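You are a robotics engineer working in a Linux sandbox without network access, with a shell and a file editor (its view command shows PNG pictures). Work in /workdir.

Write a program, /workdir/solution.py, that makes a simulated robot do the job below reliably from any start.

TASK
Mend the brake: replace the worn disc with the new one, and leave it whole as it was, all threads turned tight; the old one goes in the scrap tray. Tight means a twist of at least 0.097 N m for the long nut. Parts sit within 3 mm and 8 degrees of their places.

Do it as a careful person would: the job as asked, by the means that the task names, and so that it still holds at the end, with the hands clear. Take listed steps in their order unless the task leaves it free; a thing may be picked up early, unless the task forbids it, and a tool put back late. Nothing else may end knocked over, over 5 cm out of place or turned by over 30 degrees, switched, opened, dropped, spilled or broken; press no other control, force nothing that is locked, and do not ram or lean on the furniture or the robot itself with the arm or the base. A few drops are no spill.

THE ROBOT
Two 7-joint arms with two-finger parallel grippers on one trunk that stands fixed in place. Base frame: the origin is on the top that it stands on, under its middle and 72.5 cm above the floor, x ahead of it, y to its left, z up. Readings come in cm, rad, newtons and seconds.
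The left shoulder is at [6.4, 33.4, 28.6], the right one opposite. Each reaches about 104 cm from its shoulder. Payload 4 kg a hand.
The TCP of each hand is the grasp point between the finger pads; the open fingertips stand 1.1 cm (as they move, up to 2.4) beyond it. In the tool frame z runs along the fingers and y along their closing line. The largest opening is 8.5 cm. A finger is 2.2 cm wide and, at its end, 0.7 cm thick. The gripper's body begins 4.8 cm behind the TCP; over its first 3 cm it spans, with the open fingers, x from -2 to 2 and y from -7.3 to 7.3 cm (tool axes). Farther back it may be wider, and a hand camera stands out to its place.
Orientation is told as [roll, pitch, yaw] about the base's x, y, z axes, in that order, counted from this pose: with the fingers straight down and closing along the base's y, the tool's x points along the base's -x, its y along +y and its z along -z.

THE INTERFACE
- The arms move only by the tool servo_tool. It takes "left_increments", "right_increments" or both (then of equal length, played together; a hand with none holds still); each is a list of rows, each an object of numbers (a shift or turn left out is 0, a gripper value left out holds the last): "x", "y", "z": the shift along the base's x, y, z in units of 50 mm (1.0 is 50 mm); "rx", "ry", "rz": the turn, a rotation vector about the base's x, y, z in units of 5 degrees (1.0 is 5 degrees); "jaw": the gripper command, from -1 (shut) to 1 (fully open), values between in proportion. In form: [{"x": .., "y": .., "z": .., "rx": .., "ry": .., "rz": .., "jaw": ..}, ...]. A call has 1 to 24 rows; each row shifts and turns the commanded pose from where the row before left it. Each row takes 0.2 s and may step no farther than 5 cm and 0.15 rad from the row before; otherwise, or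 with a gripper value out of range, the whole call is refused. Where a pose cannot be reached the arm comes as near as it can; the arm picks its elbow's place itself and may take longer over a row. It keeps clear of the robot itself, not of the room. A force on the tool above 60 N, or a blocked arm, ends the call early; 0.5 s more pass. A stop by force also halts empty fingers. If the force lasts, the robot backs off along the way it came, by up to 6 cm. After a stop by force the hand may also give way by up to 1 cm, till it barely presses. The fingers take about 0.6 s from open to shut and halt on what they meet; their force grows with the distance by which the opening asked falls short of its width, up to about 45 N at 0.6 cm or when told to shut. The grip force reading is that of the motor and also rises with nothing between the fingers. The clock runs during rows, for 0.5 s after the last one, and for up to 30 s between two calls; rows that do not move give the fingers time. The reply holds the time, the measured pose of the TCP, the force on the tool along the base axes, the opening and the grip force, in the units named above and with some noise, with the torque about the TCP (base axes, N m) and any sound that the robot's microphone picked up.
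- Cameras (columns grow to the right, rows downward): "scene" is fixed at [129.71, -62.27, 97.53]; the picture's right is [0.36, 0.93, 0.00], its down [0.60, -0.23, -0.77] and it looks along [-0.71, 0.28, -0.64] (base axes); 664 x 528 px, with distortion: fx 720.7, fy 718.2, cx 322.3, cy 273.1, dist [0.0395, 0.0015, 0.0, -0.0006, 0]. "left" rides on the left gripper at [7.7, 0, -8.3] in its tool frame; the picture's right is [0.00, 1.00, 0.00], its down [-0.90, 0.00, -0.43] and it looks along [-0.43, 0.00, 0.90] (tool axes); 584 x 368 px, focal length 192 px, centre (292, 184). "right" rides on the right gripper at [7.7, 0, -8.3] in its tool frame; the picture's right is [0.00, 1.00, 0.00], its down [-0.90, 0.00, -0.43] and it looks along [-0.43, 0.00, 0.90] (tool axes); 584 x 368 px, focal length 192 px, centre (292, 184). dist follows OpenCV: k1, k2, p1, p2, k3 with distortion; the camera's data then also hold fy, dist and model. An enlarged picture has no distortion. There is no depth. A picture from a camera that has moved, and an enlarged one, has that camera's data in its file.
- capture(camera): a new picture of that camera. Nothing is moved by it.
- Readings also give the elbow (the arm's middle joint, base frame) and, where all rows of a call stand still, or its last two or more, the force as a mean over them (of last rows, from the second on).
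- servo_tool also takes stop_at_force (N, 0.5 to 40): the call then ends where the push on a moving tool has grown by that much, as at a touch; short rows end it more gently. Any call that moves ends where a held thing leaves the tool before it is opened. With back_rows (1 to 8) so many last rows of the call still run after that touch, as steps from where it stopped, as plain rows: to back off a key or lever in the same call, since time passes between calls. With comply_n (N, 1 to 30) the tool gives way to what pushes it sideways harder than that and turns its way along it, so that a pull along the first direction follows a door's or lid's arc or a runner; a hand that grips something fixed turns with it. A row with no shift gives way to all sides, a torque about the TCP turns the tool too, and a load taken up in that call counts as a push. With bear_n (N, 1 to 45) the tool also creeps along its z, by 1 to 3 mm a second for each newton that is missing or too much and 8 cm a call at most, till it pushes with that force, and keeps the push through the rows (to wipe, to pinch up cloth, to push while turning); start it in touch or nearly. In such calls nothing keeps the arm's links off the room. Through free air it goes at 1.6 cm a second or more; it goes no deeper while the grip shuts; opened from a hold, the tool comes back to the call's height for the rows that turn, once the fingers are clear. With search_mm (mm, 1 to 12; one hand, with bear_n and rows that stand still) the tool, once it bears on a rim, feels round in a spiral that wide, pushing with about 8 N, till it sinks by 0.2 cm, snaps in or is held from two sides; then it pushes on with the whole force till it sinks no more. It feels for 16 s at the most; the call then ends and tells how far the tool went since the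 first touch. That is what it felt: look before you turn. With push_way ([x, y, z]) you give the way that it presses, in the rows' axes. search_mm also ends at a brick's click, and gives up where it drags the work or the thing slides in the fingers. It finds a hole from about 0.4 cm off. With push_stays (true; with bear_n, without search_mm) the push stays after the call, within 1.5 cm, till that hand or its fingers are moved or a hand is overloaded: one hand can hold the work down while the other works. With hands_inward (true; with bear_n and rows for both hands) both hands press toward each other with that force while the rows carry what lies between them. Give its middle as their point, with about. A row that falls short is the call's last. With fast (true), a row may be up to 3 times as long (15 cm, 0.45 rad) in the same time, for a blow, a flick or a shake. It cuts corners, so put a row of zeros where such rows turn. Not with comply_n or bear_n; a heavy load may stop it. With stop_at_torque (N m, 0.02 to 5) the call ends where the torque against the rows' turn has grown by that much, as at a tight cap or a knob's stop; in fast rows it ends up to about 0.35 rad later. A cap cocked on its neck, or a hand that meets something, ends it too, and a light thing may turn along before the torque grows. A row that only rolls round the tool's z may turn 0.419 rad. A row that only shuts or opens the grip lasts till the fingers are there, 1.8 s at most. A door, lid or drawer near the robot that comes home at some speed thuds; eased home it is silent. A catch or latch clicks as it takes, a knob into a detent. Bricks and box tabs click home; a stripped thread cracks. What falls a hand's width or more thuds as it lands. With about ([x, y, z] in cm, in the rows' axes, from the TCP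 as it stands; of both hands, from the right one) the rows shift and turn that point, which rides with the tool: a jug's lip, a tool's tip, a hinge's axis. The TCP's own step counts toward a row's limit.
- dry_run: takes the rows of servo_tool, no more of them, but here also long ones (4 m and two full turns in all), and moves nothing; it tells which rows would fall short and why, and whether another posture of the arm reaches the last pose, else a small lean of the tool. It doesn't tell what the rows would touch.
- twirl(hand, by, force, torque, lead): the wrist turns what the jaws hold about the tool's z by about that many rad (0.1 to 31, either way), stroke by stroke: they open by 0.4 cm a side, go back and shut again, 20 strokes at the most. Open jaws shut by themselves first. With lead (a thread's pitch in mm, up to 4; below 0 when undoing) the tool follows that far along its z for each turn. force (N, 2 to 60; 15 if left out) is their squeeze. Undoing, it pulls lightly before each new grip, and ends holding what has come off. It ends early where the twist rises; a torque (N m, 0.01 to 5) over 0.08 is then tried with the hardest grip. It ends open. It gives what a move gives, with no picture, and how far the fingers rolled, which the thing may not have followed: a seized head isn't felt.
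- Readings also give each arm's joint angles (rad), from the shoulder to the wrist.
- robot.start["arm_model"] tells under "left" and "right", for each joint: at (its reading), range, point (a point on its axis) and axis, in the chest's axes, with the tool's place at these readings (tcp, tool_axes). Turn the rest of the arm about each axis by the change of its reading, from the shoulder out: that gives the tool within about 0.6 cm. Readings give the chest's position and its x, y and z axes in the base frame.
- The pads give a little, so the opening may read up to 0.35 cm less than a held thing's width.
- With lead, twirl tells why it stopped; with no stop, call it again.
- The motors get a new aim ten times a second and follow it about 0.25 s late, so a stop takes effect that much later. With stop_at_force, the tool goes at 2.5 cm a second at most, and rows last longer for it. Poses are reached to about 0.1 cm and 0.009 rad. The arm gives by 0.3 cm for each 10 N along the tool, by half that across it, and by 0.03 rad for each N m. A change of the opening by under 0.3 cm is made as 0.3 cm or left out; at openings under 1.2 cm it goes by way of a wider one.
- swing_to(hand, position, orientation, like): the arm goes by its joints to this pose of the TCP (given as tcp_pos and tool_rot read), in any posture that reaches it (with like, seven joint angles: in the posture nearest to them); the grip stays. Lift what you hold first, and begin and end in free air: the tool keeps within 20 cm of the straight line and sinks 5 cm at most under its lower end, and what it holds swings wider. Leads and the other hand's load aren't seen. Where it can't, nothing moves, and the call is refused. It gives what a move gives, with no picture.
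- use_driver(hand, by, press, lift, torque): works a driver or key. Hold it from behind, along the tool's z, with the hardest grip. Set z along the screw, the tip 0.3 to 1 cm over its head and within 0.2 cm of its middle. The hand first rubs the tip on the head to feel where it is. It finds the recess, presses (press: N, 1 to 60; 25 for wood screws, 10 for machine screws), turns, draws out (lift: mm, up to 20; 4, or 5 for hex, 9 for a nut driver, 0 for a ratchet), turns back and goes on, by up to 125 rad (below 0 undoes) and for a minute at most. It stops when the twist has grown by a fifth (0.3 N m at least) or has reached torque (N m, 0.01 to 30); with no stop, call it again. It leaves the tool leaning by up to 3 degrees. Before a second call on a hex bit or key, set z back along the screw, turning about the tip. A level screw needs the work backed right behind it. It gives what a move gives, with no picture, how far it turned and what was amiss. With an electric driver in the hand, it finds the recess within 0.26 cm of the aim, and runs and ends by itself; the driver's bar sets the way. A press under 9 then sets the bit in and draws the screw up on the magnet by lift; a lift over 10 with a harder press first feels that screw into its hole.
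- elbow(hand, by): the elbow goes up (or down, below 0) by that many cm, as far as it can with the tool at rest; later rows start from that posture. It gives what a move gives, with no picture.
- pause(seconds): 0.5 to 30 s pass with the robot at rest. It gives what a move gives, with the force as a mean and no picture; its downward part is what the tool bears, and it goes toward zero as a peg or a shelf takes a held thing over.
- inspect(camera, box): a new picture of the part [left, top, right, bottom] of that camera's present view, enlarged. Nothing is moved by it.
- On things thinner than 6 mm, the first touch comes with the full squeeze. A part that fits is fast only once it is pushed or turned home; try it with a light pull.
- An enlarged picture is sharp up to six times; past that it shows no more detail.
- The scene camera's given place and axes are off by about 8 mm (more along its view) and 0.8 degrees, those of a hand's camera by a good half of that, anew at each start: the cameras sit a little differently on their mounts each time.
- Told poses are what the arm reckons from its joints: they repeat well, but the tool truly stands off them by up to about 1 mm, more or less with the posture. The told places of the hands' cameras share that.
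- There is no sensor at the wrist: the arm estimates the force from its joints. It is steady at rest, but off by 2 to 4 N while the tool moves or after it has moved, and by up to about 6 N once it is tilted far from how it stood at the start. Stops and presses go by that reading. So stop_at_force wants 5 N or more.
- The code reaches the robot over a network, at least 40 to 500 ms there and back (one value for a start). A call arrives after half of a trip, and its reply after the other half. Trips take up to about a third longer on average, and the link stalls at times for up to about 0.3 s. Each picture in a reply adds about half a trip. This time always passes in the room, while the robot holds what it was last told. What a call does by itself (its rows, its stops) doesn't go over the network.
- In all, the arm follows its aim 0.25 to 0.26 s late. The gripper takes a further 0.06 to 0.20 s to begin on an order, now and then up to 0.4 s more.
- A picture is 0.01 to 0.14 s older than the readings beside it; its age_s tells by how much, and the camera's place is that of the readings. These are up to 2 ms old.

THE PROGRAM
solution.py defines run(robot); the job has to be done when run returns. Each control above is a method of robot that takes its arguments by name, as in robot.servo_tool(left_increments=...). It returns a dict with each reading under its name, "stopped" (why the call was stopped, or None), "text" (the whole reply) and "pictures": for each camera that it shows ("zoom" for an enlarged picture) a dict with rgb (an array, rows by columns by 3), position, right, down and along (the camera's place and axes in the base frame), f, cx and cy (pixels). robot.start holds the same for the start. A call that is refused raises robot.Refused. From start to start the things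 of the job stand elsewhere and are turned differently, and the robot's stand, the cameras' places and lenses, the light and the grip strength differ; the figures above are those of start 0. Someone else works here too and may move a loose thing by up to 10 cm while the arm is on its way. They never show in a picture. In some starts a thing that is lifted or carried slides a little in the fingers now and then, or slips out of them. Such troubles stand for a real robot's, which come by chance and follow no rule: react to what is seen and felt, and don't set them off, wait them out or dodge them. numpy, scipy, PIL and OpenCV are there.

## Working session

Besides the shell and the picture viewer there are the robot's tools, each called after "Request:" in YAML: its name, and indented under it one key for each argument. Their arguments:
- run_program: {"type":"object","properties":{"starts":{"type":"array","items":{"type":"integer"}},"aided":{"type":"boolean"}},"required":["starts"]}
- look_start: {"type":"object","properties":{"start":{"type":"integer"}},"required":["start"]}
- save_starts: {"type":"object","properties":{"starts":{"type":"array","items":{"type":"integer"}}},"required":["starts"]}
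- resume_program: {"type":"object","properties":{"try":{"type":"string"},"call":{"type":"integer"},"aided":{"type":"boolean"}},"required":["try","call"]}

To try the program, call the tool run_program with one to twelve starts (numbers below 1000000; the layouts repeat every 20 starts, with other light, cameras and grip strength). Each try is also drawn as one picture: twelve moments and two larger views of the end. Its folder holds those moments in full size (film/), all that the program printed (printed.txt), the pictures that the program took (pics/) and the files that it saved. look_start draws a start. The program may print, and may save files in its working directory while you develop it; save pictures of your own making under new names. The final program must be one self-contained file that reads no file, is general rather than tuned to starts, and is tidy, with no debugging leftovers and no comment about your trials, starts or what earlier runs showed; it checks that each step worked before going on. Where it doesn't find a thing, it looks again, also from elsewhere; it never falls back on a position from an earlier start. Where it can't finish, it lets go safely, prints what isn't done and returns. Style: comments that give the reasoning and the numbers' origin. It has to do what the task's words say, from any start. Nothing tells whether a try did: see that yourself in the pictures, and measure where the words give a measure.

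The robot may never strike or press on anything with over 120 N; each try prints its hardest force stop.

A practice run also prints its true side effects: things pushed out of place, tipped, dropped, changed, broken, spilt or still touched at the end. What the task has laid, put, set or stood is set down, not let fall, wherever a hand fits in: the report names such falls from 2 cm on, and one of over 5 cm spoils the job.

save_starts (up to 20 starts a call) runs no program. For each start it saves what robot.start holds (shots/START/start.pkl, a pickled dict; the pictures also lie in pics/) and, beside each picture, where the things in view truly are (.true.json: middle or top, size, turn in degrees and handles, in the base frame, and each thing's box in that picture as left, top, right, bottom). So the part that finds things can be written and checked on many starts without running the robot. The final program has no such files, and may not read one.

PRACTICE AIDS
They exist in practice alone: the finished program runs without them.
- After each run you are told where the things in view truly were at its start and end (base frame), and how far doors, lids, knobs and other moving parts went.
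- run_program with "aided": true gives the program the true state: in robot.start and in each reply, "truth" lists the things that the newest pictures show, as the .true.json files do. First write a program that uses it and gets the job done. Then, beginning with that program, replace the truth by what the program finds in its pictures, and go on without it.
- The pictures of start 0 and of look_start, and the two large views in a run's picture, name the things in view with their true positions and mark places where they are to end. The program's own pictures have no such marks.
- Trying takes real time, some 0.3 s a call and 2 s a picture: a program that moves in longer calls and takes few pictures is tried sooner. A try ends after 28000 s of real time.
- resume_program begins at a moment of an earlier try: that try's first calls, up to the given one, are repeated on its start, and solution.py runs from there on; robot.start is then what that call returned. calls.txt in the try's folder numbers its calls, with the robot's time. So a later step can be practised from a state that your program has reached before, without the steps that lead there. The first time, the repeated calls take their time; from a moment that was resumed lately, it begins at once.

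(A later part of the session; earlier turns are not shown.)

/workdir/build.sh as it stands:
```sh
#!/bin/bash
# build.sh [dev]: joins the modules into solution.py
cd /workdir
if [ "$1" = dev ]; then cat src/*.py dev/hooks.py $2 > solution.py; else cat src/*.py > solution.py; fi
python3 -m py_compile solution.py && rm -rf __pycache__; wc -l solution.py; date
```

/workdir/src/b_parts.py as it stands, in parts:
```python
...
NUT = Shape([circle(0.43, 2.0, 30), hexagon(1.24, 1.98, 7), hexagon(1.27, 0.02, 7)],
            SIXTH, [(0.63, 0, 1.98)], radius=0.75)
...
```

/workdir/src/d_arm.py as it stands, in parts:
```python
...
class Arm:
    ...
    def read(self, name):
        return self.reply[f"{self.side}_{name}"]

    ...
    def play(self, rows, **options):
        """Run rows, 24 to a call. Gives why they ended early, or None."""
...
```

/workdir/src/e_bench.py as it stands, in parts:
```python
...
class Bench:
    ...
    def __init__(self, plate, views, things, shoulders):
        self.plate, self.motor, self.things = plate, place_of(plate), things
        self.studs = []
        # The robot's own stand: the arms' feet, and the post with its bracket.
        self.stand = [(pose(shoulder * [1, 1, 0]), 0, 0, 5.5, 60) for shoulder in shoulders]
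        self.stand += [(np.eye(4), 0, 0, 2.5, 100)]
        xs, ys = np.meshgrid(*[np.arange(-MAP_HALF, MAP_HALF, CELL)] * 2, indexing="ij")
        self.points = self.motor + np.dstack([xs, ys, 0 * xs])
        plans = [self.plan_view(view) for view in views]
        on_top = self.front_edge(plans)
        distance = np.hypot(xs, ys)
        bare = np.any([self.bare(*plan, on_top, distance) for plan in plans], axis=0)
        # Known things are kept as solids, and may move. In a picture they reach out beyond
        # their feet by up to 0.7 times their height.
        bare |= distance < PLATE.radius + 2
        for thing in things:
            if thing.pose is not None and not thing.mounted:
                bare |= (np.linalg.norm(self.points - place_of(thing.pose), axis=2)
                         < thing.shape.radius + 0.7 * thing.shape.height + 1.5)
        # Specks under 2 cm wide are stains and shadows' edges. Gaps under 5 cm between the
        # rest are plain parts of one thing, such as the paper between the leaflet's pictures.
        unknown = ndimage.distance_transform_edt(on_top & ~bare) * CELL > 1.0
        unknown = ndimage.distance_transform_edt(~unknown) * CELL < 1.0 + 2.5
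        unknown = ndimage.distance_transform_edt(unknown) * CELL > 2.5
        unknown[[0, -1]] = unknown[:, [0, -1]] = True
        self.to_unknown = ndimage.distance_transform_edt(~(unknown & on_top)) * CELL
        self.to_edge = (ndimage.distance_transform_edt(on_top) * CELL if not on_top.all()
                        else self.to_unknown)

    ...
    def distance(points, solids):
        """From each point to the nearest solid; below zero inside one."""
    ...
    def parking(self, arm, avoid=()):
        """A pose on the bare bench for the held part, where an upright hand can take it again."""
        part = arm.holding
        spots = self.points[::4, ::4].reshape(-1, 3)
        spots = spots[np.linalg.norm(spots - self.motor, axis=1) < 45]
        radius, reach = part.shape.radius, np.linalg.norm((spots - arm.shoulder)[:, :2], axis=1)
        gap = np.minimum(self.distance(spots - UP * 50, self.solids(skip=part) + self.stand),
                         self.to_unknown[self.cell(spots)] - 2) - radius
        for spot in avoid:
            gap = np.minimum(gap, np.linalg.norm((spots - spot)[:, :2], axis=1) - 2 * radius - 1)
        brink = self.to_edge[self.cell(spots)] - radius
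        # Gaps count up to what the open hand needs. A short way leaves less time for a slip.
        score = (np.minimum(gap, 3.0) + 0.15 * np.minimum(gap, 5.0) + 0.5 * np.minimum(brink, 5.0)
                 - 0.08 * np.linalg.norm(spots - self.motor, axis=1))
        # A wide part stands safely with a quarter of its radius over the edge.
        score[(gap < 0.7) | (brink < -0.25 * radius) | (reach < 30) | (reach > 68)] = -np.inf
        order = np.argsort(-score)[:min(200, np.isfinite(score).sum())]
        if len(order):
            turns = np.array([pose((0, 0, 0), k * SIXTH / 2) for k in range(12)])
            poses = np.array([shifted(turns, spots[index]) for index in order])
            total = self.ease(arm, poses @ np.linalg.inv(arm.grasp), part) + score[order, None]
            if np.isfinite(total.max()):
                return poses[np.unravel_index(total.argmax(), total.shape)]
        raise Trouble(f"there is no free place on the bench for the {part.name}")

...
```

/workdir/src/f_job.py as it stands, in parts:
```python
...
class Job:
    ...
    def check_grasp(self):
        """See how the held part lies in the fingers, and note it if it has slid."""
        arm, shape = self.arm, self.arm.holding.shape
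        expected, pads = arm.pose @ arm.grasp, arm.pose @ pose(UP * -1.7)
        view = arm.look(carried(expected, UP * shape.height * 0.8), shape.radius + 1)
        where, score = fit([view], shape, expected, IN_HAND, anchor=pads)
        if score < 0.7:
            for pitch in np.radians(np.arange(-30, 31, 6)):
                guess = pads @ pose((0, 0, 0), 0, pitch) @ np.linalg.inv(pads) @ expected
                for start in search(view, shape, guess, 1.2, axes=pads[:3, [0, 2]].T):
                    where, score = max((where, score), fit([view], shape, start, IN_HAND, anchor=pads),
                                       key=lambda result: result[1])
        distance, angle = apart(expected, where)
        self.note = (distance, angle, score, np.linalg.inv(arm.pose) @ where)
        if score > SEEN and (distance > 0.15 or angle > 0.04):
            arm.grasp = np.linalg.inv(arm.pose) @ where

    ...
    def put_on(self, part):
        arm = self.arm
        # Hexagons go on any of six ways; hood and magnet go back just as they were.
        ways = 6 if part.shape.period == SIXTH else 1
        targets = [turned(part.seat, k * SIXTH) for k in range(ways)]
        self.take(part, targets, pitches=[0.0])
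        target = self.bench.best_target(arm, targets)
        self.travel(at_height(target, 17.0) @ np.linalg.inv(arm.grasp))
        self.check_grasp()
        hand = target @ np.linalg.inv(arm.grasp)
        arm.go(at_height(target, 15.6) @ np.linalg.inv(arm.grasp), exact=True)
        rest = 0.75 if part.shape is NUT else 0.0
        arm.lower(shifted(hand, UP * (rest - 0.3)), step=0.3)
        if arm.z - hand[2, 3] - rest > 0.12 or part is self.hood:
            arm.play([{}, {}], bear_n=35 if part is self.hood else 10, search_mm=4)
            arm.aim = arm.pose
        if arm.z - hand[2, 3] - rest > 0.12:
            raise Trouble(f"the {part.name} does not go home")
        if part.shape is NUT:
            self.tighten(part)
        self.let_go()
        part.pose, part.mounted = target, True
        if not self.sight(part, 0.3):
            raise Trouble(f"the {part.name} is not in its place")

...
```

```bash
cd /workdir; tail -n 30 runs/015_start11/log.txt | cut -c1-420; echo ------; tail -n 22 runs/015_start8/log.txt | cut -c1-420
```

```text
  #50 283s jaw<let_go<set_down n1  p[26.97,-19.1,3.31] r[-0.002,-0.025,2.597] F[0.7,0.2,-1.1] o2.45 q[1.2,0.9,0.0,1.4,-0.0,0.9,-0.6]  
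  #51 285s go<let_go<set_down n6  p[27.03,-19.08,8.3] r[-0.002,-0.025,2.597] F[0.2,1.0,-2.0] o2.45 q[1.2,0.8,0.0,1.4,-0.0,1.0,-0.6]  
 set_down() -> True 
   look 14 sight [('nut', (27.0, -19.1, 1.0), -30.0, 0)]
     locate ([26.88,-19.07,0.0]@[151.5,0.0,0.0],0.93)
 take_off(long nut 1) -> None 
 best_grip(long nut 2) -> [0.0,0.0,3.25]@[120.0,0.0,0.0] 
  #53 289s travel<pick<take_off n13  p[7.95,-14.94,21.63] r[-0.002,0.002,2.628] F[-0.3,-0.9,-1.1] o2.45 q[1.5,0.5,0.0,1.5,0.0,1.1,-1.0]  
   look 15 sight 
     locate ([7.88,-14.99,13.35]@[30.8,0.0,0.0],0.89)
  #55 291s go<pick<take_off n1  p[7.9,-14.97,19.57] r[-0.002,0.0,2.636] F[0.4,-1.1,-1.1] o2.45 q[1.5,0.5,0.0,1.6,0.0,1.1,-1.0]  
  #56 293s lower<pick<take_off n8 {'stop_at_force': 6.0} p[7.95,-15.0,16.58] r[-0.002,0.002,2.638] F[0.3,-0.3,-1.0] o2.45 q[1.5,0.5,0.0,1.6,0.0,1.0,-1.0]  
  #57 294s jaw<pick<take_off n1  p[7.94,-15.0,16.59] r[-0.002,0.002,2.638] F[0.2,-0.2,-0.5] o1.33 q[1.5,0.5,0.0,1.6,0.0,1.0,-1.0]  
 pick(long nut 2) -> True 
  #58 366s twirl<unscrew<take_off n0 {'by': -31,'lead': -1.25} p[7.97,-15.09,16.89] r[-0.002,-0.005,-1.548] F[0.4,0.0,-1.7] o2.12 q[1.8,0.6,0.4,1.6,-0.2,1.0,-2.9]  ['fingers rolled: -14.661', 'strokes: 6']
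  #59 433s twirl<unscrew<take_off n0 {'by': -31,'lead': -1.25} p[7.96,-15.03,17.08] r[0.007,0.0,-1.557] F[-0.8,-0.4,-1.3] o2.12 q[1.8,0.5,0.4,1.6,-0.2,1.0,-2.9]  ['fingers rolled: -12.566', 'strokes: 5']
  #60 498s twirl<unscrew<take_off n0 {'by': -31,'lead': -1.25} p[7.95,-15.04,17.83] r[0.005,0.014,-1.559] F[0.6,-0.5,-2.3] o1.33 q[1.7,0.5,0.3,1.6,-0.2,1.1,-2.9] it has come off its thread and is still held ['fingers rolled: -12.566', 'strokes: 5']
  #61 499s go<lift<take_off n5  p[7.96,-14.97,19.22] r[0.005,0.014,-1.559] F[0.3,-0.7,-2.9] o1.33 q[1.8,0.5,0.3,1.6,-0.2,1.1,-3.0]  
   look 16 check_grasp [('nut', (8.0, -14.9, 17.0), -150.0, 1)]
 check_grasp() -> None (0.07,0.01,0.82,[-0.04,-0.06,-3.26]@[-0.0,0.2,0.7]) grasp [-0.0,-0.0,-3.25]@[0.0,0.0,0.0]
 parking() -> [-1.12,-19.01,0.0]@[30.0,0.0,0.0] 
  #63 505s travel<set_down<park n24  p[2.56,-17.65,18.22] r[0.007,0.007,2.152] F[0.1,1.6,-1.2] o1.33 q[1.4,0.6,-0.3,1.5,0.2,1.1,-0.8]  ['left hand out of reach, approached as far as the arm can: row 22 (row 22: the arm would meet the other arm; short by 0.7 cm and 0.035 rad)']
  #64 506s travel<set_down<park n16  p[2.56,-17.64,18.21] r[0.005,0.007,2.154] F[0.1,1.5,-1.2] o1.33 q[1.4,0.6,-0.3,1.5,0.2,1.1,-0.8]  ['left hand out of reach, approached as far as the arm can: row 1 (row 1: the arm would meet the other arm; short by 0.7 cm and 0.052 rad)']
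  #65 507s travel<set_down<park n16  p[2.56,-17.64,18.21] r[0.005,0.007,2.154] F[0.2,1.6,-1.1] o1.33 q[1.4,0.6,-0.3,1.5,0.2,1.1,-0.8]  ['left hand out of reach, approached as far as the arm can: row 1 (row 1: the arm would meet the other arm; short by 0.7 cm and 0.052 rad)']
 TROUBLE in set_down the way is blocked: out of reach
 TROUBLE in take_off the way is blocked: out of reach
  #66 508s go<rise n6  p[2.56,-17.63,18.33] r[0.005,0.007,2.154] F[-0.5,0.2,-1.5] o1.33 q[1.4,0.6,-0.3,1.5,0.2,1.1,-0.8]  ['left hand out of reach, approached as far as the arm can: row 1 (row 1: the arm would meet the other arm; short by 0.9 cm and 0.0 rad)']
  #67 509s go<rise n6  p[2.56,-17.63,18.32] r[0.005,0.007,2.154] F[-0.5,0.2,-1.5] o1.33 q[1.4,0.6,-0.3,1.5,0.2,1.1,-0.8]  ['left hand out of reach, approached as far as the arm can: row 1 (row 1: the arm would meet the other arm; short by 1.0 cm and 0.0 rad)']
  #68 510s go<rise n6  p[2.56,-17.63,18.32] r[0.005,0.007,2.154] F[-0.5,0.2,-1.5] o1.33 q[1.4,0.6,-0.3,1.5,0.2,1.1,-0.8]  ['left hand out of reach, approached as far as the arm can: row 1 (row 1: the arm would meet the other arm; short by 1.0 cm and 0.0 rad)']
cpu 7.788719378
------
 pick(hood) -> True 
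  #235 1495s go<lift<take n5  p[29.14,-13.23,10.91] r[0.0,0.0,-2.618] F[-0.3,1.7,-4.4] o3.76 q[0.9,0.3,0.2,2.3,-0.1,0.6,-0.0]  
   look 58 check_grasp [('hood', (29.1, -13.2, 5.8), 0.0, 0)]
 check_grasp() -> None (0.08,0.00,0.90,[0.02,0.06,-9.39]@[150.0,-0.0,0.0]) grasp [-0.03,0.0,-9.41]@[150.0,-0.0,0.2]
 best_target() -> [45.0,-17.98,9.7]@[0.0,0.0,-0.0] 
  #237 1499s travel<put_on n17  p[44.95,-17.99,26.35] r[0.0,-0.002,-2.618] F[-1.1,2.8,-3.9] o3.76 q[0.7,0.3,0.4,1.7,-0.1,1.2,0.3]  
   look 59 check_grasp [('hood', (44.9, -18.0, 21.3), 0.0, 0)]
 check_grasp() -> None (0.06,0.00,0.93,[0.02,0.03,-9.4]@[150.0,0.0,0.1]) grasp [-0.03,0.0,-9.41]@[150.0,-0.0,0.2]
  #239 1500s go<put_on n1  p[45.03,-17.94,24.92] r[0.0,0.0,-2.618] F[0.0,1.7,-4.4] o3.76 q[0.7,0.3,0.4,1.7,-0.1,1.2,0.3]  
  #240 1501s go<put_on n1  p[44.92,-18.06,24.97] r[0.0,-0.002,-2.618] F[0.1,1.9,-4.4] o3.76 q[0.7,0.3,0.4,1.7,-0.1,1.2,0.3]  
  #241 1502s go<put_on n1  p[45.0,-17.92,25.07] r[0.005,-0.009,-2.618] F[0.8,1.9,-4.5] o3.76 q[0.7,0.3,0.4,1.7,-0.1,1.2,0.3]  
  #242 1508s lower<put_on n23 {'stop_at_force': 6.0} p[45.03,-17.92,19.26] r[0.004,-0.006,-2.616] F[-0.7,2.4,-4.7] o3.76 q[0.6,0.4,0.4,1.8,-0.2,1.0,0.3] stopped in row 23 (right hand): the force on the tool changed by as much as was asked; the commanded pose now lies on th 
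  #243 1509s lower<put_on n2 {'stop_at_force': 6.0} p[45.02,-17.95,19.24] r[0.002,-0.002,-2.616] F[-1.0,2.0,-3.6] o3.76 q[0.6,0.4,0.4,1.8,-0.2,1.0,0.3] stopped in row 2 (right hand): the force on the tool changed by as much as was asked; the commanded pose now lies on the 
  #244 1526s put_on n2 {'bear_n': 35,'search_mm': 4} p[45.06,-17.97,19.19] r[0.0,0.0,-2.572] F[-4.2,3.2,7.3] o3.76 q[0.6,0.4,0.3,1.8,-0.1,1.0,0.4]  ['the right tool went since the first touch: [0.04, -0.02, -0.03]']
  #245 1528s jaw<let_go<put_on n1  p[45.05,-17.98,19.22] r[0.0,0.0,-2.572] F[-0.1,3.6,-1.4] o5.47 q[0.6,0.4,0.3,1.8,-0.1,1.0,0.4]  
  #246 1530s go<let_go<put_on n6  p[45.22,-18.08,23.77] r[0.005,-0.004,-2.573] F[-0.9,3.7,-2.6] o5.47 q[0.6,0.3,0.3,1.7,-0.1,1.1,0.3]  
  #247 1531s go<let_go<put_on n1  p[45.03,-18.01,24.19] r[0.002,0.004,-2.572] F[-1.0,3.5,-3.6] o5.47 q[0.6,0.3,0.3,1.7,-0.1,1.1,0.3]  
   look 60 sight [('hood', (45.0, -18.0, 14.1), 1.0, 0)]
     locate ([45.03,-18.07,9.7]@[0.0,0.0,-0.0],0.69)
 put_on(hood) -> None 
  #249 1532s go<rise n2  p[44.98,-17.92,30.1] r[0.002,0.006,-2.574] F[-0.6,2.0,-2.9] o5.47 q[0.6,0.3,0.3,1.6,-0.1,1.3,0.3]  
cpu 22.068505786
```

```bash
cd /workdir; tail -n 16 runs/015_start5/log.txt | cut -c1-460; ls runs/015_start5 runs/015_start8; grep -n "heard\|click\|thud" runs/015_start*/log.txt | cut -c1-250 | head -20; head -c 1500 runs/015_start8/printed.txt
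```

```text
 check_grasp() -> None (0.03,0.00,0.96,[0.04,-0.0,-9.53]@[165.0,0.1,-0.0]) grasp [0.02,0.0,-9.51]@[165.0,0.0,0.0]
 best_target() -> [54.92,-18.05,9.7]@[0.0,0.0,-0.0] 
  #236 1513s travel<put_on n16  p[54.99,-18.01,26.51] r[0.004,0.001,-2.873] F[0.1,-0.9,1.1] o3.77 q[0.2,0.5,-0.1,1.3,0.0,1.3,-0.1]  
   look 60 check_grasp [('hood', (55.0, -18.1, 21.3), 1.0, 0)]
 check_grasp() -> None (0.05,0.00,0.89,[0.04,0.04,-9.49]@[165.0,0.1,-0.0]) grasp [0.02,0.0,-9.51]@[165.0,0.0,0.0]
  #238 1514s go<put_on n1  p[54.96,-18.05,25.11] r[0.004,0.001,-2.873] F[-0.4,-0.6,-0.2] o3.77 q[0.2,0.5,-0.1,1.3,0.0,1.3,-0.1]  
  #239 1520s lower<put_on n23 {'stop_at_force': 6.0} p[55.01,-17.99,19.37] r[0.004,0.001,-2.873] F[-1.6,0.8,2.3] o3.77 q[0.2,0.6,-0.1,1.4,0.1,1.1,-0.1] stopped in row 23 (right hand): the force on the tool changed by as much as was asked; the commanded pose now lies on th 
  #240 1521s lower<put_on n2 {'stop_at_force': 6.0} p[55.01,-18.04,19.36] r[-0.002,0.0,-2.882] F[-1.7,1.1,1.4] o3.77 q[0.2,0.6,-0.1,1.4,0.0,1.1,-0.1] stopped in row 2 (right hand): the force on the tool changed by as much as was asked; the commanded pose now lies on the 
  #241 1531s put_on n2 {'bear_n': 35,'search_mm': 4} p[54.89,-18.02,18.83] r[0.0,0.024,-2.913] F[-1.9,0.9,2.3] o3.72 q[0.2,0.6,-0.1,1.5,0.0,1.1,-0.1] stopped in row 2 (right hand): it sank and bears again, or is held from two sides; the commanded pose is now the measure ['the right tool went since the first touch: [-0.13, -0.01, -0.5]', 'heard: snap']
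  #242 1532s jaw<let_go<put_on n1  p[54.89,-18.03,18.82] r[0.0,0.024,-2.913] F[-1.8,1.0,1.9] o5.36 q[0.2,0.6,-0.1,1.5,0.0,1.1,-0.1]  
  #243 1534s go<let_go<put_on n6  p[54.93,-18.01,23.84] r[0.0,0.026,-2.913] F[-0.1,-0.4,0.3] o5.36 q[0.2,0.5,-0.1,1.4,0.0,1.2,-0.1]  
   look 61 sight [('hood', (55.0, -18.0, 14.0), 1.0, 0)]
     locate ([54.92,-18.02,9.7]@[0.0,0.0,-0.0],0.86)
 put_on(hood) -> None 
  #245 1536s go<rise n5  p[54.83,-18.02,30.03] r[0.0,0.024,-2.913] F[-2.0,-1.6,0.9] o5.36 q[0.3,0.5,-0.1,1.3,0.0,1.4,-0.1]  
cpu 23.139210818
runs/015_start5:
calls.txt
film
film.png
log.pkl
log.txt
pics
printed.txt
solution.py

runs/015_start8:
calls.txt
film
film.png
log.pkl
log.txt
pics
printed.txt
solution.py
runs/015_start0/log.txt:32:  #21 47s go<lift<take_off n13  p[35.06,-18.03,25.44] r[-0.005,0.0,-2.621] F[-0.1,-1.1,-4.7] o3.75 q[0.6,0.1,0.2,1.9,-0.0,1.1,0.1]  ['heard: pop']
runs/015_start11/log.txt:31:  #20 49s go<lift<take_off n13  p[12.91,-14.94,25.41] r[-0.003,-0.002,1.838] F[1.1,-0.5,-3.4] o3.74 q[1.4,0.5,-0.0,1.4,0.0,1.3,-0.1]  ['heard: pop']
runs/015_start5/log.txt:33:  #22 52s go<lift<take_off n13  p[54.9,-18.03,25.47] r[0.005,0.005,-2.874] F[-1.6,-1.6,-1.2] o3.77 q[0.3,0.5,-0.0,1.3,0.0,1.3,-0.0]  ['heard: pop']
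runs/015_start5/log.txt:364:  #241 1531s put_on n2 {'bear_n': 35,'search_mm': 4} p[54.89,-18.02,18.83] r[0.0,0.024,-2.913] F[-1.9,0.9,2.3] o3.72 q[0.2,0.6,-0.1,1.5,0.0,1.1,-0.1] stopped in row 2 (right hand): it sank and bears again, or is held from 
runs/015_start8/log.txt:32:  #21 48s go<lift<take_off n13  p[45.06,-18.12,25.44] r[-0.002,-0.005,-2.874] F[-0.7,0.7,-2.8] o3.76 q[0.3,0.3,-0.0,1.7,0.0,1.2,-0.1]  ['heard: pop']
```

```bash
cd /workdir; grep -n "pick(hood)" -B6 -A8 runs/015_start8/log.txt | head -40 | cut -c1-330; cat shots/0/pics/000_scene.true.json | head -c 3500
```

```text
25-  #16 40s travel<pick<take_off n14  p[45.02,-18.03,24.14] r[0.0,-0.005,-2.875] F[-0.4,1.3,0.1] o5.4 q[0.3,0.3,-0.0,1.7,0.0,1.1,-0.1]  
26-   look 6 sight 
27-     locate ([45.01,-18.04,9.7]@[0.0,0.0,0.0],0.92)
28-  #18 41s go<pick<take_off n1  p[45.01,-18.06,22.16] r[0.0,-0.007,-2.875] F[-1.1,1.2,0.0] o5.4 q[0.3,0.3,-0.0,1.7,0.0,1.1,-0.1]  
29-  #19 43s lower<pick<take_off n8 {'stop_at_force': 6.0} p[45.03,-18.04,19.17] r[0.0,-0.005,-2.874] F[-0.9,1.4,0.6] o5.4 q[0.3,0.4,-0.0,1.8,0.0,1.0,-0.1]  
30-  #20 45s jaw<pick<take_off n1  p[45.02,-17.99,19.2] r[-0.002,-0.005,-2.873] F[-1.0,1.3,0.2] o3.76 q[0.3,0.4,-0.0,1.8,0.0,1.0,-0.1]  
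31: pick(hood) -> True 
32-  #21 48s go<lift<take_off n13  p[45.06,-18.12,25.44] r[-0.002,-0.005,-2.874] F[-0.7,0.7,-2.8] o3.76 q[0.3,0.3,-0.0,1.7,0.0,1.2,-0.1]  ['heard: pop']
33-   look 7 check_grasp [('hood', (45.0, -18.1, 20.2), 0.0, 0)]
34- check_grasp() -> None (0.07,0.00,0.89,[0.01,0.05,-9.49]@[164.6,-0.2,-0.1]) grasp [-0.03,0.0,-9.5]@[164.6,-0.3,-0.0]
35- parking() -> [29.12,-13.2,0.0]@[0.0,0.0,0.0] 
36-  #23 53s travel<set_down<park n17  p[29.13,-13.24,11.04] r[0.0,-0.007,-2.866] F[-1.0,1.0,-4.2] o3.76 q[0.6,0.3,-0.1,2.2,0.1,0.6,-0.5]  
37-   look 8 check_grasp [('hood', (29.1, -13.2, 5.9), 0.0, 0)]
38- check_grasp() -> None (0.06,0.00,0.90,[-0.02,0.06,-9.5]@[164.6,-0.2,-0.1]) grasp [-0.03,0.0,-9.5]@[164.6,-0.3,-0.0]
39-  #25 54s go<set_down<park n1  p[29.09,-13.26,10.28] r[0.002,-0.007,-2.866] F[-0.8,1.3,-4.6] o3.76 q[0.6,0.4,-0.1,2.2,0.1,0.6,-0.5]  
--
349-  #230 1488s travel<pick<take n2  p[29.16,-13.3,14.36] r[0.002,0.0,-2.618] F[0.4,1.8,-1.8] o5.43 q[0.9,0.2,0.3,2.2,-0.1,0.7,-0.1]  
350-   look 57 sight 
351-     locate ([29.18,-13.25,0.0]@[0.0,0.0,0.0],0.92)
352-  #232 1489s go<pick<take n1  p[29.23,-13.24,12.4] r[0.002,0.0,-2.618] F[-0.1,2.3,-0.3] o5.4 q[0.9,0.3,0.2,2.2,-0.1,0.6,-0.1]  
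353-  #233 1492s lower<pick<take n8 {'stop_at_force': 6.0} p[29.2,-13.27,9.42] r[0.002,0.0,-2.618] F[-0.5,1.9,-1.6] o5.43 q[0.9,0.4,0.2,2.3,-0.2,0.5,-0.0]  
354-  #234 1493s jaw<pick<take n1  p[29.16,-13.25,9.41] r[0.002,-0.002,-2.618] F[-1.2,1.7,-0.7] o3.76 q[0.9,0.4,0.2,2.3,-0.2,0.5,-0.0]  
355: pick(hood) -> True 
356-  #235 1495s go<lift<take n5  p[29.14,-13.23,10.91] r[0.0,0.0,-2.618] F[-0.3,1.7,-4.4] o3.76 q[0.9,0.3,0.2,2.3,-0.1,0.6,-0.0]  
357-   look 58 check_grasp [('hood', (29.1, -13.2, 5.8), 0.0, 0)]
358- check_grasp() -> None (0.08,0.00,0.90,[0.02,0.06,-9.39]@[150.0,-0.0,0.0]) grasp [-0.03,0.0,-9.41]@[150.0,-0.0,0.2]
359- best_target() -> [45.0,-17.98,9.7]@[0.0,0.0,-0.0] 
360-  #237 1499s travel<put_on n17  p[44.95,-17.99,26.35] r[0.0,-0.002,-2.618] F[-1.1,2.8,-3.9] o3.76 q[0.7,0.3,0.4,1.7,-0.1,1.2,0.3]  
361-   look 59 check_grasp [('hood', (44.9, -18.0, 21.3), 0.0, 0)]
362- check_grasp() -> None (0.06,0.00,0.93,[0.02,0.03,-9.4]@[150.0,0.0,0.1]) grasp [-0.03,0.0,-9.41]@[150.0,-0.0,0.2]
363-  #239 1500s go<put_on n1  p[45.03,-17.94,24.92] r[0.0,0.0,-2.618] F[0.0,1.7,-4.4] o3.76 q[0.7,0.3,0.4,1.7,-0.1,1.2,0.3]  
{"time_s": 0.0, "things": [{"name": "new disc", "centre": [20.6, -31.5, 1.1], "size": [7.6, 7.6, 2.1], "yaw": -94.0, "tilt": 0, "foot_top_z": [0.0, 2.1], "box": [255, 270, 292, 296]}, {"name": "brake hood", "centre": [35.0, -18.0, 14.0], "size": [12.5, 12.5, 8.6], "yaw": 0.0, "tilt": 0, "foot_top_z": [9.7, 18.3], "box": [329, 228, 396, 296]}, {"name": "scrap tray", "top": [65.0, -18.7, 0.4], "size": [14.8, 12.8], "yaw": -8.0}, {"name": "leaflet", "centre": [38.6, 8.5, 13.3], "size": [42.0, 19.3, 26.5], "yaw": 10.0, "tilt": 0, "foot_top_z": [0.0, 26.5], "box": [394, 130, 620, 374]}, {"name": "scrap tray", "centre": [65.0, -18.7, 1.8], "size": [16.0, 14.0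, 3.5], "yaw": -8.0, "tilt": 0, "foot_top_z": [0.0, 3.5], "box": [374, 370, 488, 473]}]}
```

```bash
cd /workdir; cat dev/off.py; sed -n 1,30p runs/015_start11/log.txt | cut -c1-250
```

```text
# offline helpers (exec'd after the modules)
import pickle, glob, json, time, sys
from PIL import Image, ImageDraw
np.set_printoptions(precision=3, suppress=True, linewidth=200)
def load(run, mount=True):
    L = pickle.load(open(glob.glob(f'runs/{run}*')[0] + '/log.pkl', 'rb'))
    for e in L:
        p = e['picture']; p['rgb'] = cv2.imdecode(np.frombuffer(p['rgb'], np.uint8), 1)
        e['view'] = View(p, e['mount'] if mount else None, e['hand'], e['opening'])
    return L
def draw(view, items, text='', k=1):
    im = Image.fromarray(view.rgb).resize((view.rgb.shape[1]*k, view.rgb.shape[0]*k)); d = ImageDraw.Draw(im)
    for shape, where in items:
        px, n, ok = view.outline(shape, where)
        for (u, v), o in zip((px+0.5)*k-0.5, ok):
            d.ellipse([u-1, v-1, u+1, v+1], fill=(255, 0, 255) if o else (0, 120, 255))
    d.text((3, 3), text, fill=(255, 255, 0)); return im
def sheet(ims, cols, out='pics/a.png', sc=1):
    ims = [i if isinstance(i, Image.Image) else Image.fromarray(i) for i in ims]
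    if sc != 1: ims = [i.resize((int(i.width*sc), int(i.height*sc)), Image.LANCZOS) for i in ims]
    w = max(i.width for i in ims); h = max(i.height for i in ims)
    W = Image.new('RGB', (w*cols, h*((len(ims)+cols-1)//cols)))
    for k, i in enumerate(ims): W.paste(i, ((k % cols)*w, (k//cols)*h))
    W.save(out)
def truth(e, name):
    for t in e['truth'] or []:
        if t['name'] == name and 'centre' in t: return t
def stage1(s):
    L = load(f'01[34]_start{s}/'[:-1] + '/'[:0]) if False else None
    d = [g for g in glob.glob('runs/01[34]_start*') if g.endswith(f'_start{s}')][0]
    L = pickle.load(open(d + '/log.pkl', 'rb')); m = L[-1]['mount']
    for e in L:
        p = e['picture']; p['rgb'] = cv2.imdecode(np.frombuffer(p['rgb'], np.uint8), 1)
        e['view'] = View(p, m, e['hand'], e['opening'])
    T = {}
    for c in ('scene', 'left', 'right'):
        for t in json.load(open(f'shots/{s}/pics/000_{c}.true.json'))['things']: T.setdefault(t['name'], t)
    h = T['brake hood']
    return L, pose([*h['centre'][:2], 0], np.radians(h['yaw'])), T
def true_pose(t, z=0):
    return pose([*t.get('centre', t.get('top'))[:2], z], np.radians(t['yaw']))
  #1 1s go<rise<rest n2  p[40.42,-50.07,38.03] r[-0.002,-0.005,0.0] F[0.3,-0.1,-0.6] o8.53 q[0.0,0.2,0.6,1.5,-0.1,1.5,-2.6]  
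  #2 10s swing<rest<visit n0  p[41.8,-50.8,45.98] r[0.004,0.002,2.675] F[1.0,-0.8,0.2] o8.53 q[-0.4,0.2,0.1,1.1,-0.0,1.8,0.0]  
  #3 17s swing<visit<survey n0  p[13.99,-12.04,38.0] r[0.0,-0.002,1.745] F[0.9,-0.6,-1.8] o8.53 q[1.4,0.4,-0.0,1.2,0.0,1.6,-0.0]  
   look 0 sight_hood [('new', (23.2, -34.0, 1.1), -131.0, 0), ('hood', (13.0, -15.0, 14.0), 90.0, 0), ('tray', (16.6, 12.6, 1.8), 96.0, 0)]
     locate ([12.97,-15.36,9.72]@[0.0,0.0,0.0],0.87)
  #5 21s go<visit<survey n12  p[13.02,-15.33,37.98] r[-0.003,0.004,0.45] F[0.9,-0.9,-0.1] o8.53 q[1.2,0.4,-0.3,1.1,0.1,1.6,1.2]  
   look 1 visit 
  #7 24s go<visit<survey n7  p[13.01,-15.34,24.95] r[-0.002,0.004,0.452] F[-0.9,-1.1,-0.5] o8.53 q[1.2,0.5,-0.3,1.4,0.1,1.2,1.1]  
   look 2 sight_hood 
     locate ([12.61,-15.16,9.67]@[0.0,0.0,0.0],0.84)
  #9 28s go<visit<survey n12  p[11.93,-9.38,28.01] r[0.002,-0.002,1.751] F[-0.2,-1.3,-0.2] o8.53 q[1.4,0.3,-0.0,1.6,0.0,1.3,-0.0]  
   look 3 sight_hood 
     locate ([12.96,-15.29,9.72]@[0.0,0.0,0.0],0.89)
  #11 32s go<visit<survey n12  p[12.96,-15.4,24.04] r[-0.003,0.0,3.051] F[0.0,-0.9,-2.2] o8.53 q[1.6,0.5,0.3,1.4,-0.1,1.2,-1.2]  
   look 4 sight_hood 
     locate ([13.19,-14.87,9.71]@[0.0,0.0,0.0],0.86)
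  #13 35s go<rise<visit n7  p[13.01,-15.29,38.01] r[0.0,0.001,3.049] F[-0.9,-1.7,-1.3] o8.53 q[1.6,0.4,0.2,1.1,-0.1,1.6,-1.3]  
   look 5 visit 
     locate ([12.88,-15.01,0.0]@[0.6,0.0,0.0],1.00)
 spot(new disc) -> True [23.22,-33.83,0.0]@[-9.4,0.0,0.0]
 spot(scrap tray) -> True [15.95,12.72,0.0]@[-84.3,0.0,0.0]
 visit() -> True 
 best_grip(hood) -> [0.0,0.0,9.45]@[105.0,0.0,0.0] 
  #15 40s travel<pick<take_off n12  p[12.89,-14.91,24.16] r[-0.002,-0.002,1.836] F[0.9,-1.2,-1.7] o5.44 q[1.4,0.5,0.0,1.5,0.0,1.2,-0.1]  
   look 6 sight 
     locate ([12.88,-14.94,9.7]@[0.0,0.0,0.0],0.91)
  #17 41s go<pick<take_off n1  p[12.9,-14.95,22.19] r[-0.002,-0.002,1.838] F[0.0,0.6,-1.0] o5.44 q[1.4,0.5,-0.0,1.5,0.0,1.2,-0.1]  
  #18 44s lower<pick<take_off n8 {'stop_at_force': 6.0} p[12.88,-14.97,19.19] r[-0.002,-0.002,1.836] F[-0.5,-1.4,0.4] o5.44 q[1.4,0.5,-0.0,1.5,0.0,1.1,-0.1]  
  #19 46s jaw<pick<take_off n1  p[12.92,-14.94,19.21] r[-0.003,-0.002,1.838] F[0.1,-0.8,-0.2] o3.74 q[1.4,0.5,-0.0,1.5,0.0,1.1,-0.1]  
 pick(hood) -> True 
```

View /workdir/shots/11/pics/000_scene.png

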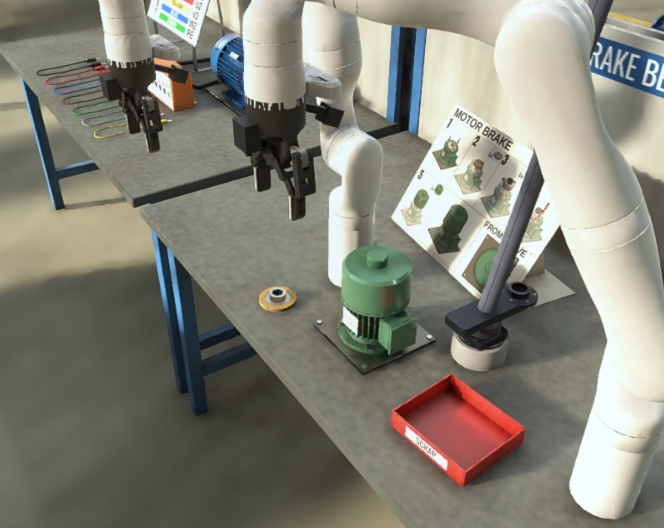

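```bash
cd /workdir; python3 - <<'E'
import re
p='src/f_job.py'; s=open(p).read()
s=s.replace("(distance > 0.15 or angle > 0.04)","(distance > 0.3 or angle > 0.07)")
s=s.replace("""        if arm.z - hand[2, 3] - rest > 0.12 or part is self.hood:
            arm.play([{}, {}], bear_n=35 if part is self.hood else 10, search_mm=4)
            arm.aim = arm.pose
        if arm.z - hand[2, 3] - rest > 0.12:
""","""        slack = 0.35 if part.shape is NUT else 0.25
        if arm.z - hand[2, 3] - rest > slack:
            arm.play([{}, {}], bear_n=10, search_mm=4)
            arm.aim = arm.pose
        if part is self.hood:
            for attempt in range(3):
                arm.play([{}] * 12, bear_n=35)
                arm.aim = arm.pose
                if "snap" in arm.reply["text"]:
                    break
        if arm.z - hand[2, 3] - rest > slack:
""")
open(p,'w').write(s)
p='src/e_bench.py'; s=open(p).read()
s=s.replace("0, 0, 5.5, 60) for shoulder","0, 0, 8.0, 60) for shoulder")
s=s.replace("""        score[(gap < 0.7) | (brink < -0.25 * radius) | (reach < 30) | (reach > 68)] = -np.inf""",
"""        score[(gap < 0.7) | (brink < -0.25 * radius) | (reach < 30) | (reach > 68)
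              | (self.distance(spots, self.stand) < 13)] = -np.inf""")
open(p,'w').write(s)
E
./build.sh dev
```

```text
1412 solution.py
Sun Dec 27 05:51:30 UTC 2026
```

Request:
run_program:
  starts: [1,2,3,4,6,7,9,10,11,12,15,17]
  aided: true

```text
start 1: the program ran to its end; ended at 773 s after 103 calls; force stops 0; side effects: none; picture: runs/016_start1/film.png
truly, at the start (base frame, cm): new disc middle [31.2, -17.4, 1.1], turned 9.0 degrees; brake hood middle [55.0, -18.0, 14.0], turned 0.0 degrees; scrap tray top [85.7, -13.1, 0.4], turned -14.0 degrees; leaflet middle [48.1, 11.7, 13.3], turned -14.0 degrees
truly, at the end (base frame, cm): new disc middle [31.2, -17.4, 1.1], turned 9.0 degrees; brake magnet middle [30.8, -3.8, 2.0], turned 155.0 degrees; long nut middle [59.3, -32.0, 1.0], turned 120.0 degrees; long nut middle [69.3, -11.9, 1.0], turned -150.0 degrees; long nut middle [39.2, -10.9, 1.0], turned -149.0 degrees; brake hood middle [73.2, -26.9, 4.3], turned 2.0 degrees; worn disc middle [55.0, -18.0, 11.6], turned 1.0 degrees; scrap tray top [85.7, -13.1, 0.4], turned -14.0 degrees; leaflet middle [48.1, 11.7, 13.3], turned -14.0 degrees
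Stopped: the magnet slipped out of the fingers. Not done: take off the magnet; put the worn disc in the scrap tray; fit the new disc; fit the magnet; fit the long nut 1; fit the long nut 2; fit the long nut 3; fit the hood

start 2: the program ran to its end; ended at 754 s after 98 calls; force stops 0; side effects: bk magnet is still touched; picture: runs/016_start2/film.png
truly, at the start (base frame, cm): new disc middle [29.6, -9.5, 1.1], turned 143.0 degrees; brake hood middle [45.0, -18.0, 14.0], turned 0.0 degrees; scrap tray top [73.1, -24.3, 0.4], turned -11.0 degrees; leaflet middle [34.3, 11.9, 13.3], turned 12.0 degrees; scrap tray middle [73.1, -24.3, 1.8], turned -11.0 degrees
truly, at the end (base frame, cm): new disc middle [29.6, -9.5, 1.1], turned 143.0 degrees; brake magnet middle [45.0, -17.0, 26.9], turned 1.0 degrees; long nut middle [59.0, -22.2, 1.0], turned -180.0 degrees; long nut middle [53.0, -32.2, 1.0], turned 150.0 degrees; long nut middle [58.0, -29.2, 1.0], turned -179.0 degrees; brake hood middle [63.1, -5.1, 4.3], turned 0.0 degrees; worn disc middle [45.0, -18.0, 11.6], turned 0.0 degrees; scrap tray top [73.1, -24.3, 0.4], turned -11.0 degrees; leaflet middle [34.3, 11.9, 13.3], turned 12.0 degrees; scrap tray middle [73.1, -24.3, 1.8], turned -11.0 degrees
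Stopped: there is no free place on the bench for the magnet. Not done: take off the magnet; put the worn disc in the scrap tray; fit the new disc; fit the magnet; fit the long nut 1; fit the long nut 2; fit the long nut 3; fit the hood

start 3: the program ran to its end; ended at 1562 s after 268 calls; force stops 0; side effects: none; picture: runs/016_start3/film.png
truly, at the start (base frame, cm): new disc middle [25.8, -24.3, 1.1], turned -57.0 degrees; brake hood middle [45.0, -18.0, 14.0], turned 0.0 degrees; scrap tray top [63.5, -13.6, 0.4], turned 4.0 degrees; leaflet middle [27.9, 12.9, 13.3], turned 0.0 degrees; scrap tray middle [63.5, -13.6, 1.8], turned 4.0 degrees
truly, at the end (base frame, cm): new disc middle [45.0, -18.0, 11.6], turned -61.0 degrees; brake hood middle [45.0, -18.0, 14.0], turned 1.0 degrees; worn disc middle [61.3, -13.8, 1.5], turned -10.0 degrees; scrap tray top [63.5, -13.6, 0.4], turned 4.0 degrees; scrap tray middle [63.5, -13.6, 1.8], turned 4.0 degrees; leaflet middle [27.9, 12.9, 13.3], turned 0.0 degrees

start 4: the program ran to its end; ended at 1499 s after 260 calls; force stops 0; side effects: none; picture: runs/016_start4/film.png
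truly, at the start (base frame, cm): new disc middle [17.5, -21.5, 1.1], turned 166.0 degrees; brake hood middle [45.0, -18.0, 14.0], turned 0.0 degrees; scrap tray top [78.0, -17.5, 0.4], turned -18.0 degrees; leaflet middle [32.4, 10.2, 13.3], turned 17.0 degrees
truly, at the end (base frame, cm): brake hood middle [45.0, -18.0, 14.0], turned 0.0 degrees; worn disc middle [76.0, -17.0, 1.5], turned -17.0 degrees; scrap tray top [78.0, -17.5, 0.4], turned -18.0 degrees; leaflet middle [32.4, 10.2, 13.3], turned 17.0 degrees; scrap tray middle [78.0, -17.5, 1.8], turned -18.0 degrees

start 6: the program ran to its end; ended at 706 s after 81 calls; force stops 0; side effects: none; picture: runs/016_start6/film.png
truly, at the start (base frame, cm): new disc middle [15.7, -22.7, 1.1], turned 153.0 degrees; brake hood middle [35.0, -18.0, 14.0], turned 0.0 degrees; scrap tray top [62.7, -23.3, 0.4], turned 4.0 degrees; leaflet middle [35.4, 8.7, 13.3], turned 18.0 degrees
truly, at the end (base frame, cm): new disc middle [15.7, -22.7, 1.1], turned 153.0 degrees; brake magnet middle [35.0, -17.0, 13.3], turned 0.0 degrees; long nut middle [49.2, -22.2, 1.0], turned 119.0 degrees; long nut middle [43.2, -32.2, 1.0], turned 151.0 degrees; long nut middle [46.1, -25.1, 1.0], turned -96.0 degrees; brake hood middle [55.2, -7.3, 4.3], turned 0.0 degrees; worn disc middle [35.0, -18.0, 11.6], turned 0.0 degrees; scrap tray top [62.7, -23.3, 0.4], turned 4.0 degrees; scrap tray middle [62.7, -23.3, 1.8], turned 4.0 degrees; leaflet middle [35.4, 8.7, 13.3], turned 18.0 degrees
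Stopped: the long nut 3 slipped out of the fingers. Not done: take off the long nut 3; take off the magnet; put the worn disc in the scrap tray; fit the new disc; fit the magnet; fit the long nut 1; fit the long nut 2; fit the long nut 3; fit the hood

start 7: the program ran to its end; ended at 1548 s after 245 calls; force stops 0; side effects: none; picture: runs/016_start7/film.png
truly, at the start (base frame, cm): new disc middle [32.5, -32.4, 1.1], turned -42.0 degrees; brake hood middle [35.0, -18.0, 14.0], turned 0.0 degrees; scrap tray top [67.4, -28.3, 0.4], turned 4.0 degrees; leaflet middle [30.7, 5.5, 13.3], turned -11.0 degrees; scrap tray middle [67.4, -28.3, 1.8], turned 4.0 degrees
truly, at the end (base frame, cm): new disc middle [35.0, -18.0, 11.6], turned 63.0 degrees; brake magnet middle [35.1, -17.0, 13.3], turned 0.0 degrees; long nut middle [35.0, -13.0, 14.3], turned 160.0 degrees; long nut middle [30.7, -20.5, 14.3], turned -65.0 degrees; long nut middle [39.3, -20.5, 14.3], turned 159.0 degrees; brake hood middle [65.3, -11.6, 4.3], turned -7.0 degrees; worn disc middle [65.1, -28.5, 1.5], turned -11.0 degrees; scrap tray top [67.4, -28.3, 0.4], turned 4.0 degrees; scrap tray middle [67.4, -28.3, 1.8], turned 4.0 degrees; leaflet middle [30.7, 5.5, 13.3], turned -11.0 degrees
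Stopped: the hood slipped out of the fingers. Not done: fit the hood

start 9: the program ran to its end; ended at 788 s after 128 calls; force stops 0; side effects: bk worn is still touched; picture: runs/016_start9/film.png
truly, at the start (base frame, cm): new disc middle [24.0, -14.0, 1.1], turned -177.0 degrees; brake hood middle [55.0, -18.0, 14.0], turned 0.0 degrees; scrap tray top [83.0, -20.4, 0.4], turned 38.0 degrees; leaflet middle [38.8, 16.0, 13.3], turned 11.0 degrees
truly, at the end (base frame, cm): new disc middle [24.0, -14.0, 1.1], turned -177.0 degrees; brake magnet middle [36.3, -5.3, 2.0], turned 31.0 degrees; long nut middle [68.8, -12.2, 1.0], turned -149.0 degrees; long nut middle [58.9, -4.2, 1.0], turned -119.0 degrees; long nut middle [68.8, -25.1, 1.0], turned -179.0 degrees; brake hood middle [36.9, -22.2, 4.3], turned 0.0 degrees; worn disc middle [62.9, -24.9, 27.6], turned -22.0 degrees; scrap tray top [83.0, -20.4, 0.4], turned 38.0 degrees; scrap tray middle [83.0, -20.4, 1.8], turned 38.0 degrees; leaflet middle [38.8, 16.0, 13.3], turned 11.0 degrees
Stopped: the worn disc is not in the tray. Not done: put the worn disc in the scrap tray; fit the new disc; fit the magnet; fit the long nut 1; fit the long nut 2; fit the long nut 3; fit the hood

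start 10: the program ran to its end; ended at 1444 s after 231 calls; force stops 0; side effects: none; picture: runs/016_start10/film.png
truly, at the start (base frame, cm): new disc middle [35.1, -12.0, 1.1], turned 48.0 degrees; brake hood middle [55.0, -18.0, 14.0], turned 0.0 degrees; scrap tray top [83.8, -12.1, 0.4], turned 1.0 degrees; leaflet middle [36.4, 9.7, 13.3], turned 5.0 degrees
truly, at the end (base frame, cm): new disc middle [55.0, -18.0, 11.6], turned 1.0 degrees; brake hood middle [55.0, -18.0, 14.0], turned 3.0 degrees; worn disc middle [81.7, -12.1, 1.5], turned -27.0 degrees; scrap tray top [83.8, -12.1, 0.4], turned 1.0 degrees; leaflet middle [36.4, 9.7, 13.3], turned 5.0 degrees; scrap tray middle [83.8, -12.1, 1.8], turned 1.0 degrees

start 11: the program ran to its end; ended at 759 s after 98 calls; force stops 0; side effects: bk magnet is still touched; picture: runs/016_start11/film.png
truly, at the start (base frame, cm): new disc middle [23.2, -34.0, 1.1], turned -131.0 degrees; brake hood middle [13.0, -15.0, 14.0], turned 90.0 degrees; scrap tray top [16.6, 12.6, 0.4], turned 96.0 degrees
truly, at the end (base frame, cm): new disc middle [23.2, -34.0, 1.1], turned -131.0 degrees; brake magnet middle [11.9, -15.0, 26.9], turned 90.0 degrees; long nut middle [27.0, -25.2, 1.0], turned 60.0 degrees; long nut middle [-5.1, -14.9, 1.0], turned 30.0 degrees; long nut middle [26.9, -19.0, 1.0], turned -30.0 degrees; brake hood middle [27.9, -2.1, 4.3], turned 89.0 degrees; worn disc middle [13.0, -15.0, 11.6], turned 90.0 degrees; scrap tray top [16.6, 12.6, 0.4], turned 96.0 degrees; scrap tray middle [16.6, 12.6, 1.8], turned 96.0 degrees; leaflet middle [-22.3, -24.8, 13.3], turned 83.0 degrees
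Stopped: there is no free place on the bench for the magnet. Not done: take off the magnet; put the worn disc in the scrap tray; fit the new disc; fit the magnet; fit the long nut 1; fit the long nut 2; fit the long nut 3; fit the hood

start 12: the program ran to its end; ended at 887 s after 164 calls; force stops 0; side effects: none; picture: runs/016_start12/film.png
truly, at the start (base frame, cm): new disc middle [24.1, -27.0, 1.1], turned -45.0 degrees; brake hood middle [45.0, -18.0, 14.0], turned 0.0 degrees; scrap tray top [74.5, -12.0, 0.4], turned -7.0 degrees; leaflet middle [33.7, 13.0, 13.3], turned -16.0 degrees; scrap tray middle [74.5, -12.0, 1.8], turned -7.0 degrees
truly, at the end (base frame, cm): new disc middle [45.0, -18.0, 11.6], turned -60.0 degrees; brake magnet middle [67.6, -26.7, 2.0], turned 3.0 degrees; long nut middle [58.9, -22.2, 1.0], turned -179.0 degrees; long nut middle [58.8, -14.2, 1.0], turned -149.0 degrees; long nut middle [52.9, -32.2, 1.0], turned 150.0 degrees; brake hood middle [26.9, -8.1, 4.3], turned 30.0 degrees; worn disc middle [72.5, -11.8, 1.5], turned -7.0 degrees; scrap tray top [74.5, -12.0, 0.4], turned -7.0 degrees; scrap tray middle [74.5, -12.0, 1.8], turned -7.0 degrees; leaflet middle [33.7, 13.0, 13.3], turned -16.0 degrees
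Stopped: the magnet slipped out of the fingers. Not done: fit the magnet; fit the long nut 1; fit the long nut 2; fit the long nut 3; fit the hood

start 15: the program ran to its end; ended at 753 s after 98 calls; force stops 0; side effects: bk magnet is still touched; picture: runs/016_start15/film.png
truly, at the start (base frame, cm): new disc middle [25.9, -40.4, 1.1], turned -98.0 degrees; brake hood middle [18.0, -15.0, 14.0], turned 90.0 degrees; scrap tray top [19.3, 16.4, 0.4], turned 113.0 degrees
truly, at the end (base frame, cm): new disc middle [25.9, -40.4, 1.1], turned -98.0 degrees; brake magnet middle [16.9, -15.0, 26.9], turned 91.0 degrees; long nut middle [27.1, -28.9, 1.0], turned 59.0 degrees; long nut middle [32.1, -10.8, 1.0], turned 1.0 degrees; long nut middle [32.1, -18.8, 1.0], turned -29.0 degrees; brake hood middle [25.0, 1.1, 4.3], turned 123.0 degrees; worn disc middle [18.0, -15.0, 11.6], turned 90.0 degrees; scrap tray top [19.3, 16.4, 0.4], turned 113.0 degrees; leaflet middle [-14.0, -27.9, 13.3], turned 99.0 degrees; scrap tray middle [19.3, 16.4, 1.8], turned 113.0 degrees
Stopped: there is no free place on the bench for the magnet. Not done: take off the magnet; put the worn disc in the scrap tray; fit the new disc; fit the magnet; fit the long nut 1; fit the long nut 2; fit the long nut 3; fit the hood

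start 17: the program ran to its end; ended at 47 s after 23 calls; force stops 0; side effects: bk hood is still touched; picture: runs/016_start17/film.png
truly, at the start (base frame, cm): new disc middle [27.0, -11.0, 1.1], turned 166.0 degrees; brake hood middle [18.0, 5.0, 14.0], turned 90.0 degrees; scrap tray top [22.0, 24.3, 0.4], turned 91.0 degrees; scrap tray middle [22.0, 24.3, 1.8], turned 91.0 degrees
truly, at the end (base frame, cm): new disc middle [27.0, -11.0, 1.1], turned 166.0 degrees; brake magnet middle [17.0, 5.0, 13.3], turned 90.0 degrees; long nut middle [20.5, 9.3, 14.4], turned 90.0 degrees; brake hood middle [18.0, 4.9, 24.8], turned 90.0 degrees; worn disc middle [18.0, 5.0, 11.6], turned 90.0 degrees; scrap tray top [22.0, 24.3, 0.4], turned 91.0 degrees; scrap tray middle [22.0, 24.3, 1.8], turned 91.0 degrees; leaflet middle [-18.8, 1.5, 13.3], turned 83.0 degrees
Stopped: there is no free place on the bench for the hood. Not done: take off the hood; take off the long nut 1; take off the long nut 2; take off the long nut 3; take off the magnet; put the worn disc in the scrap tray; fit the new disc; fit the magnet; fit the long nut 1; fit the long nut 2; fit the long nut 3; fit the hood
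```

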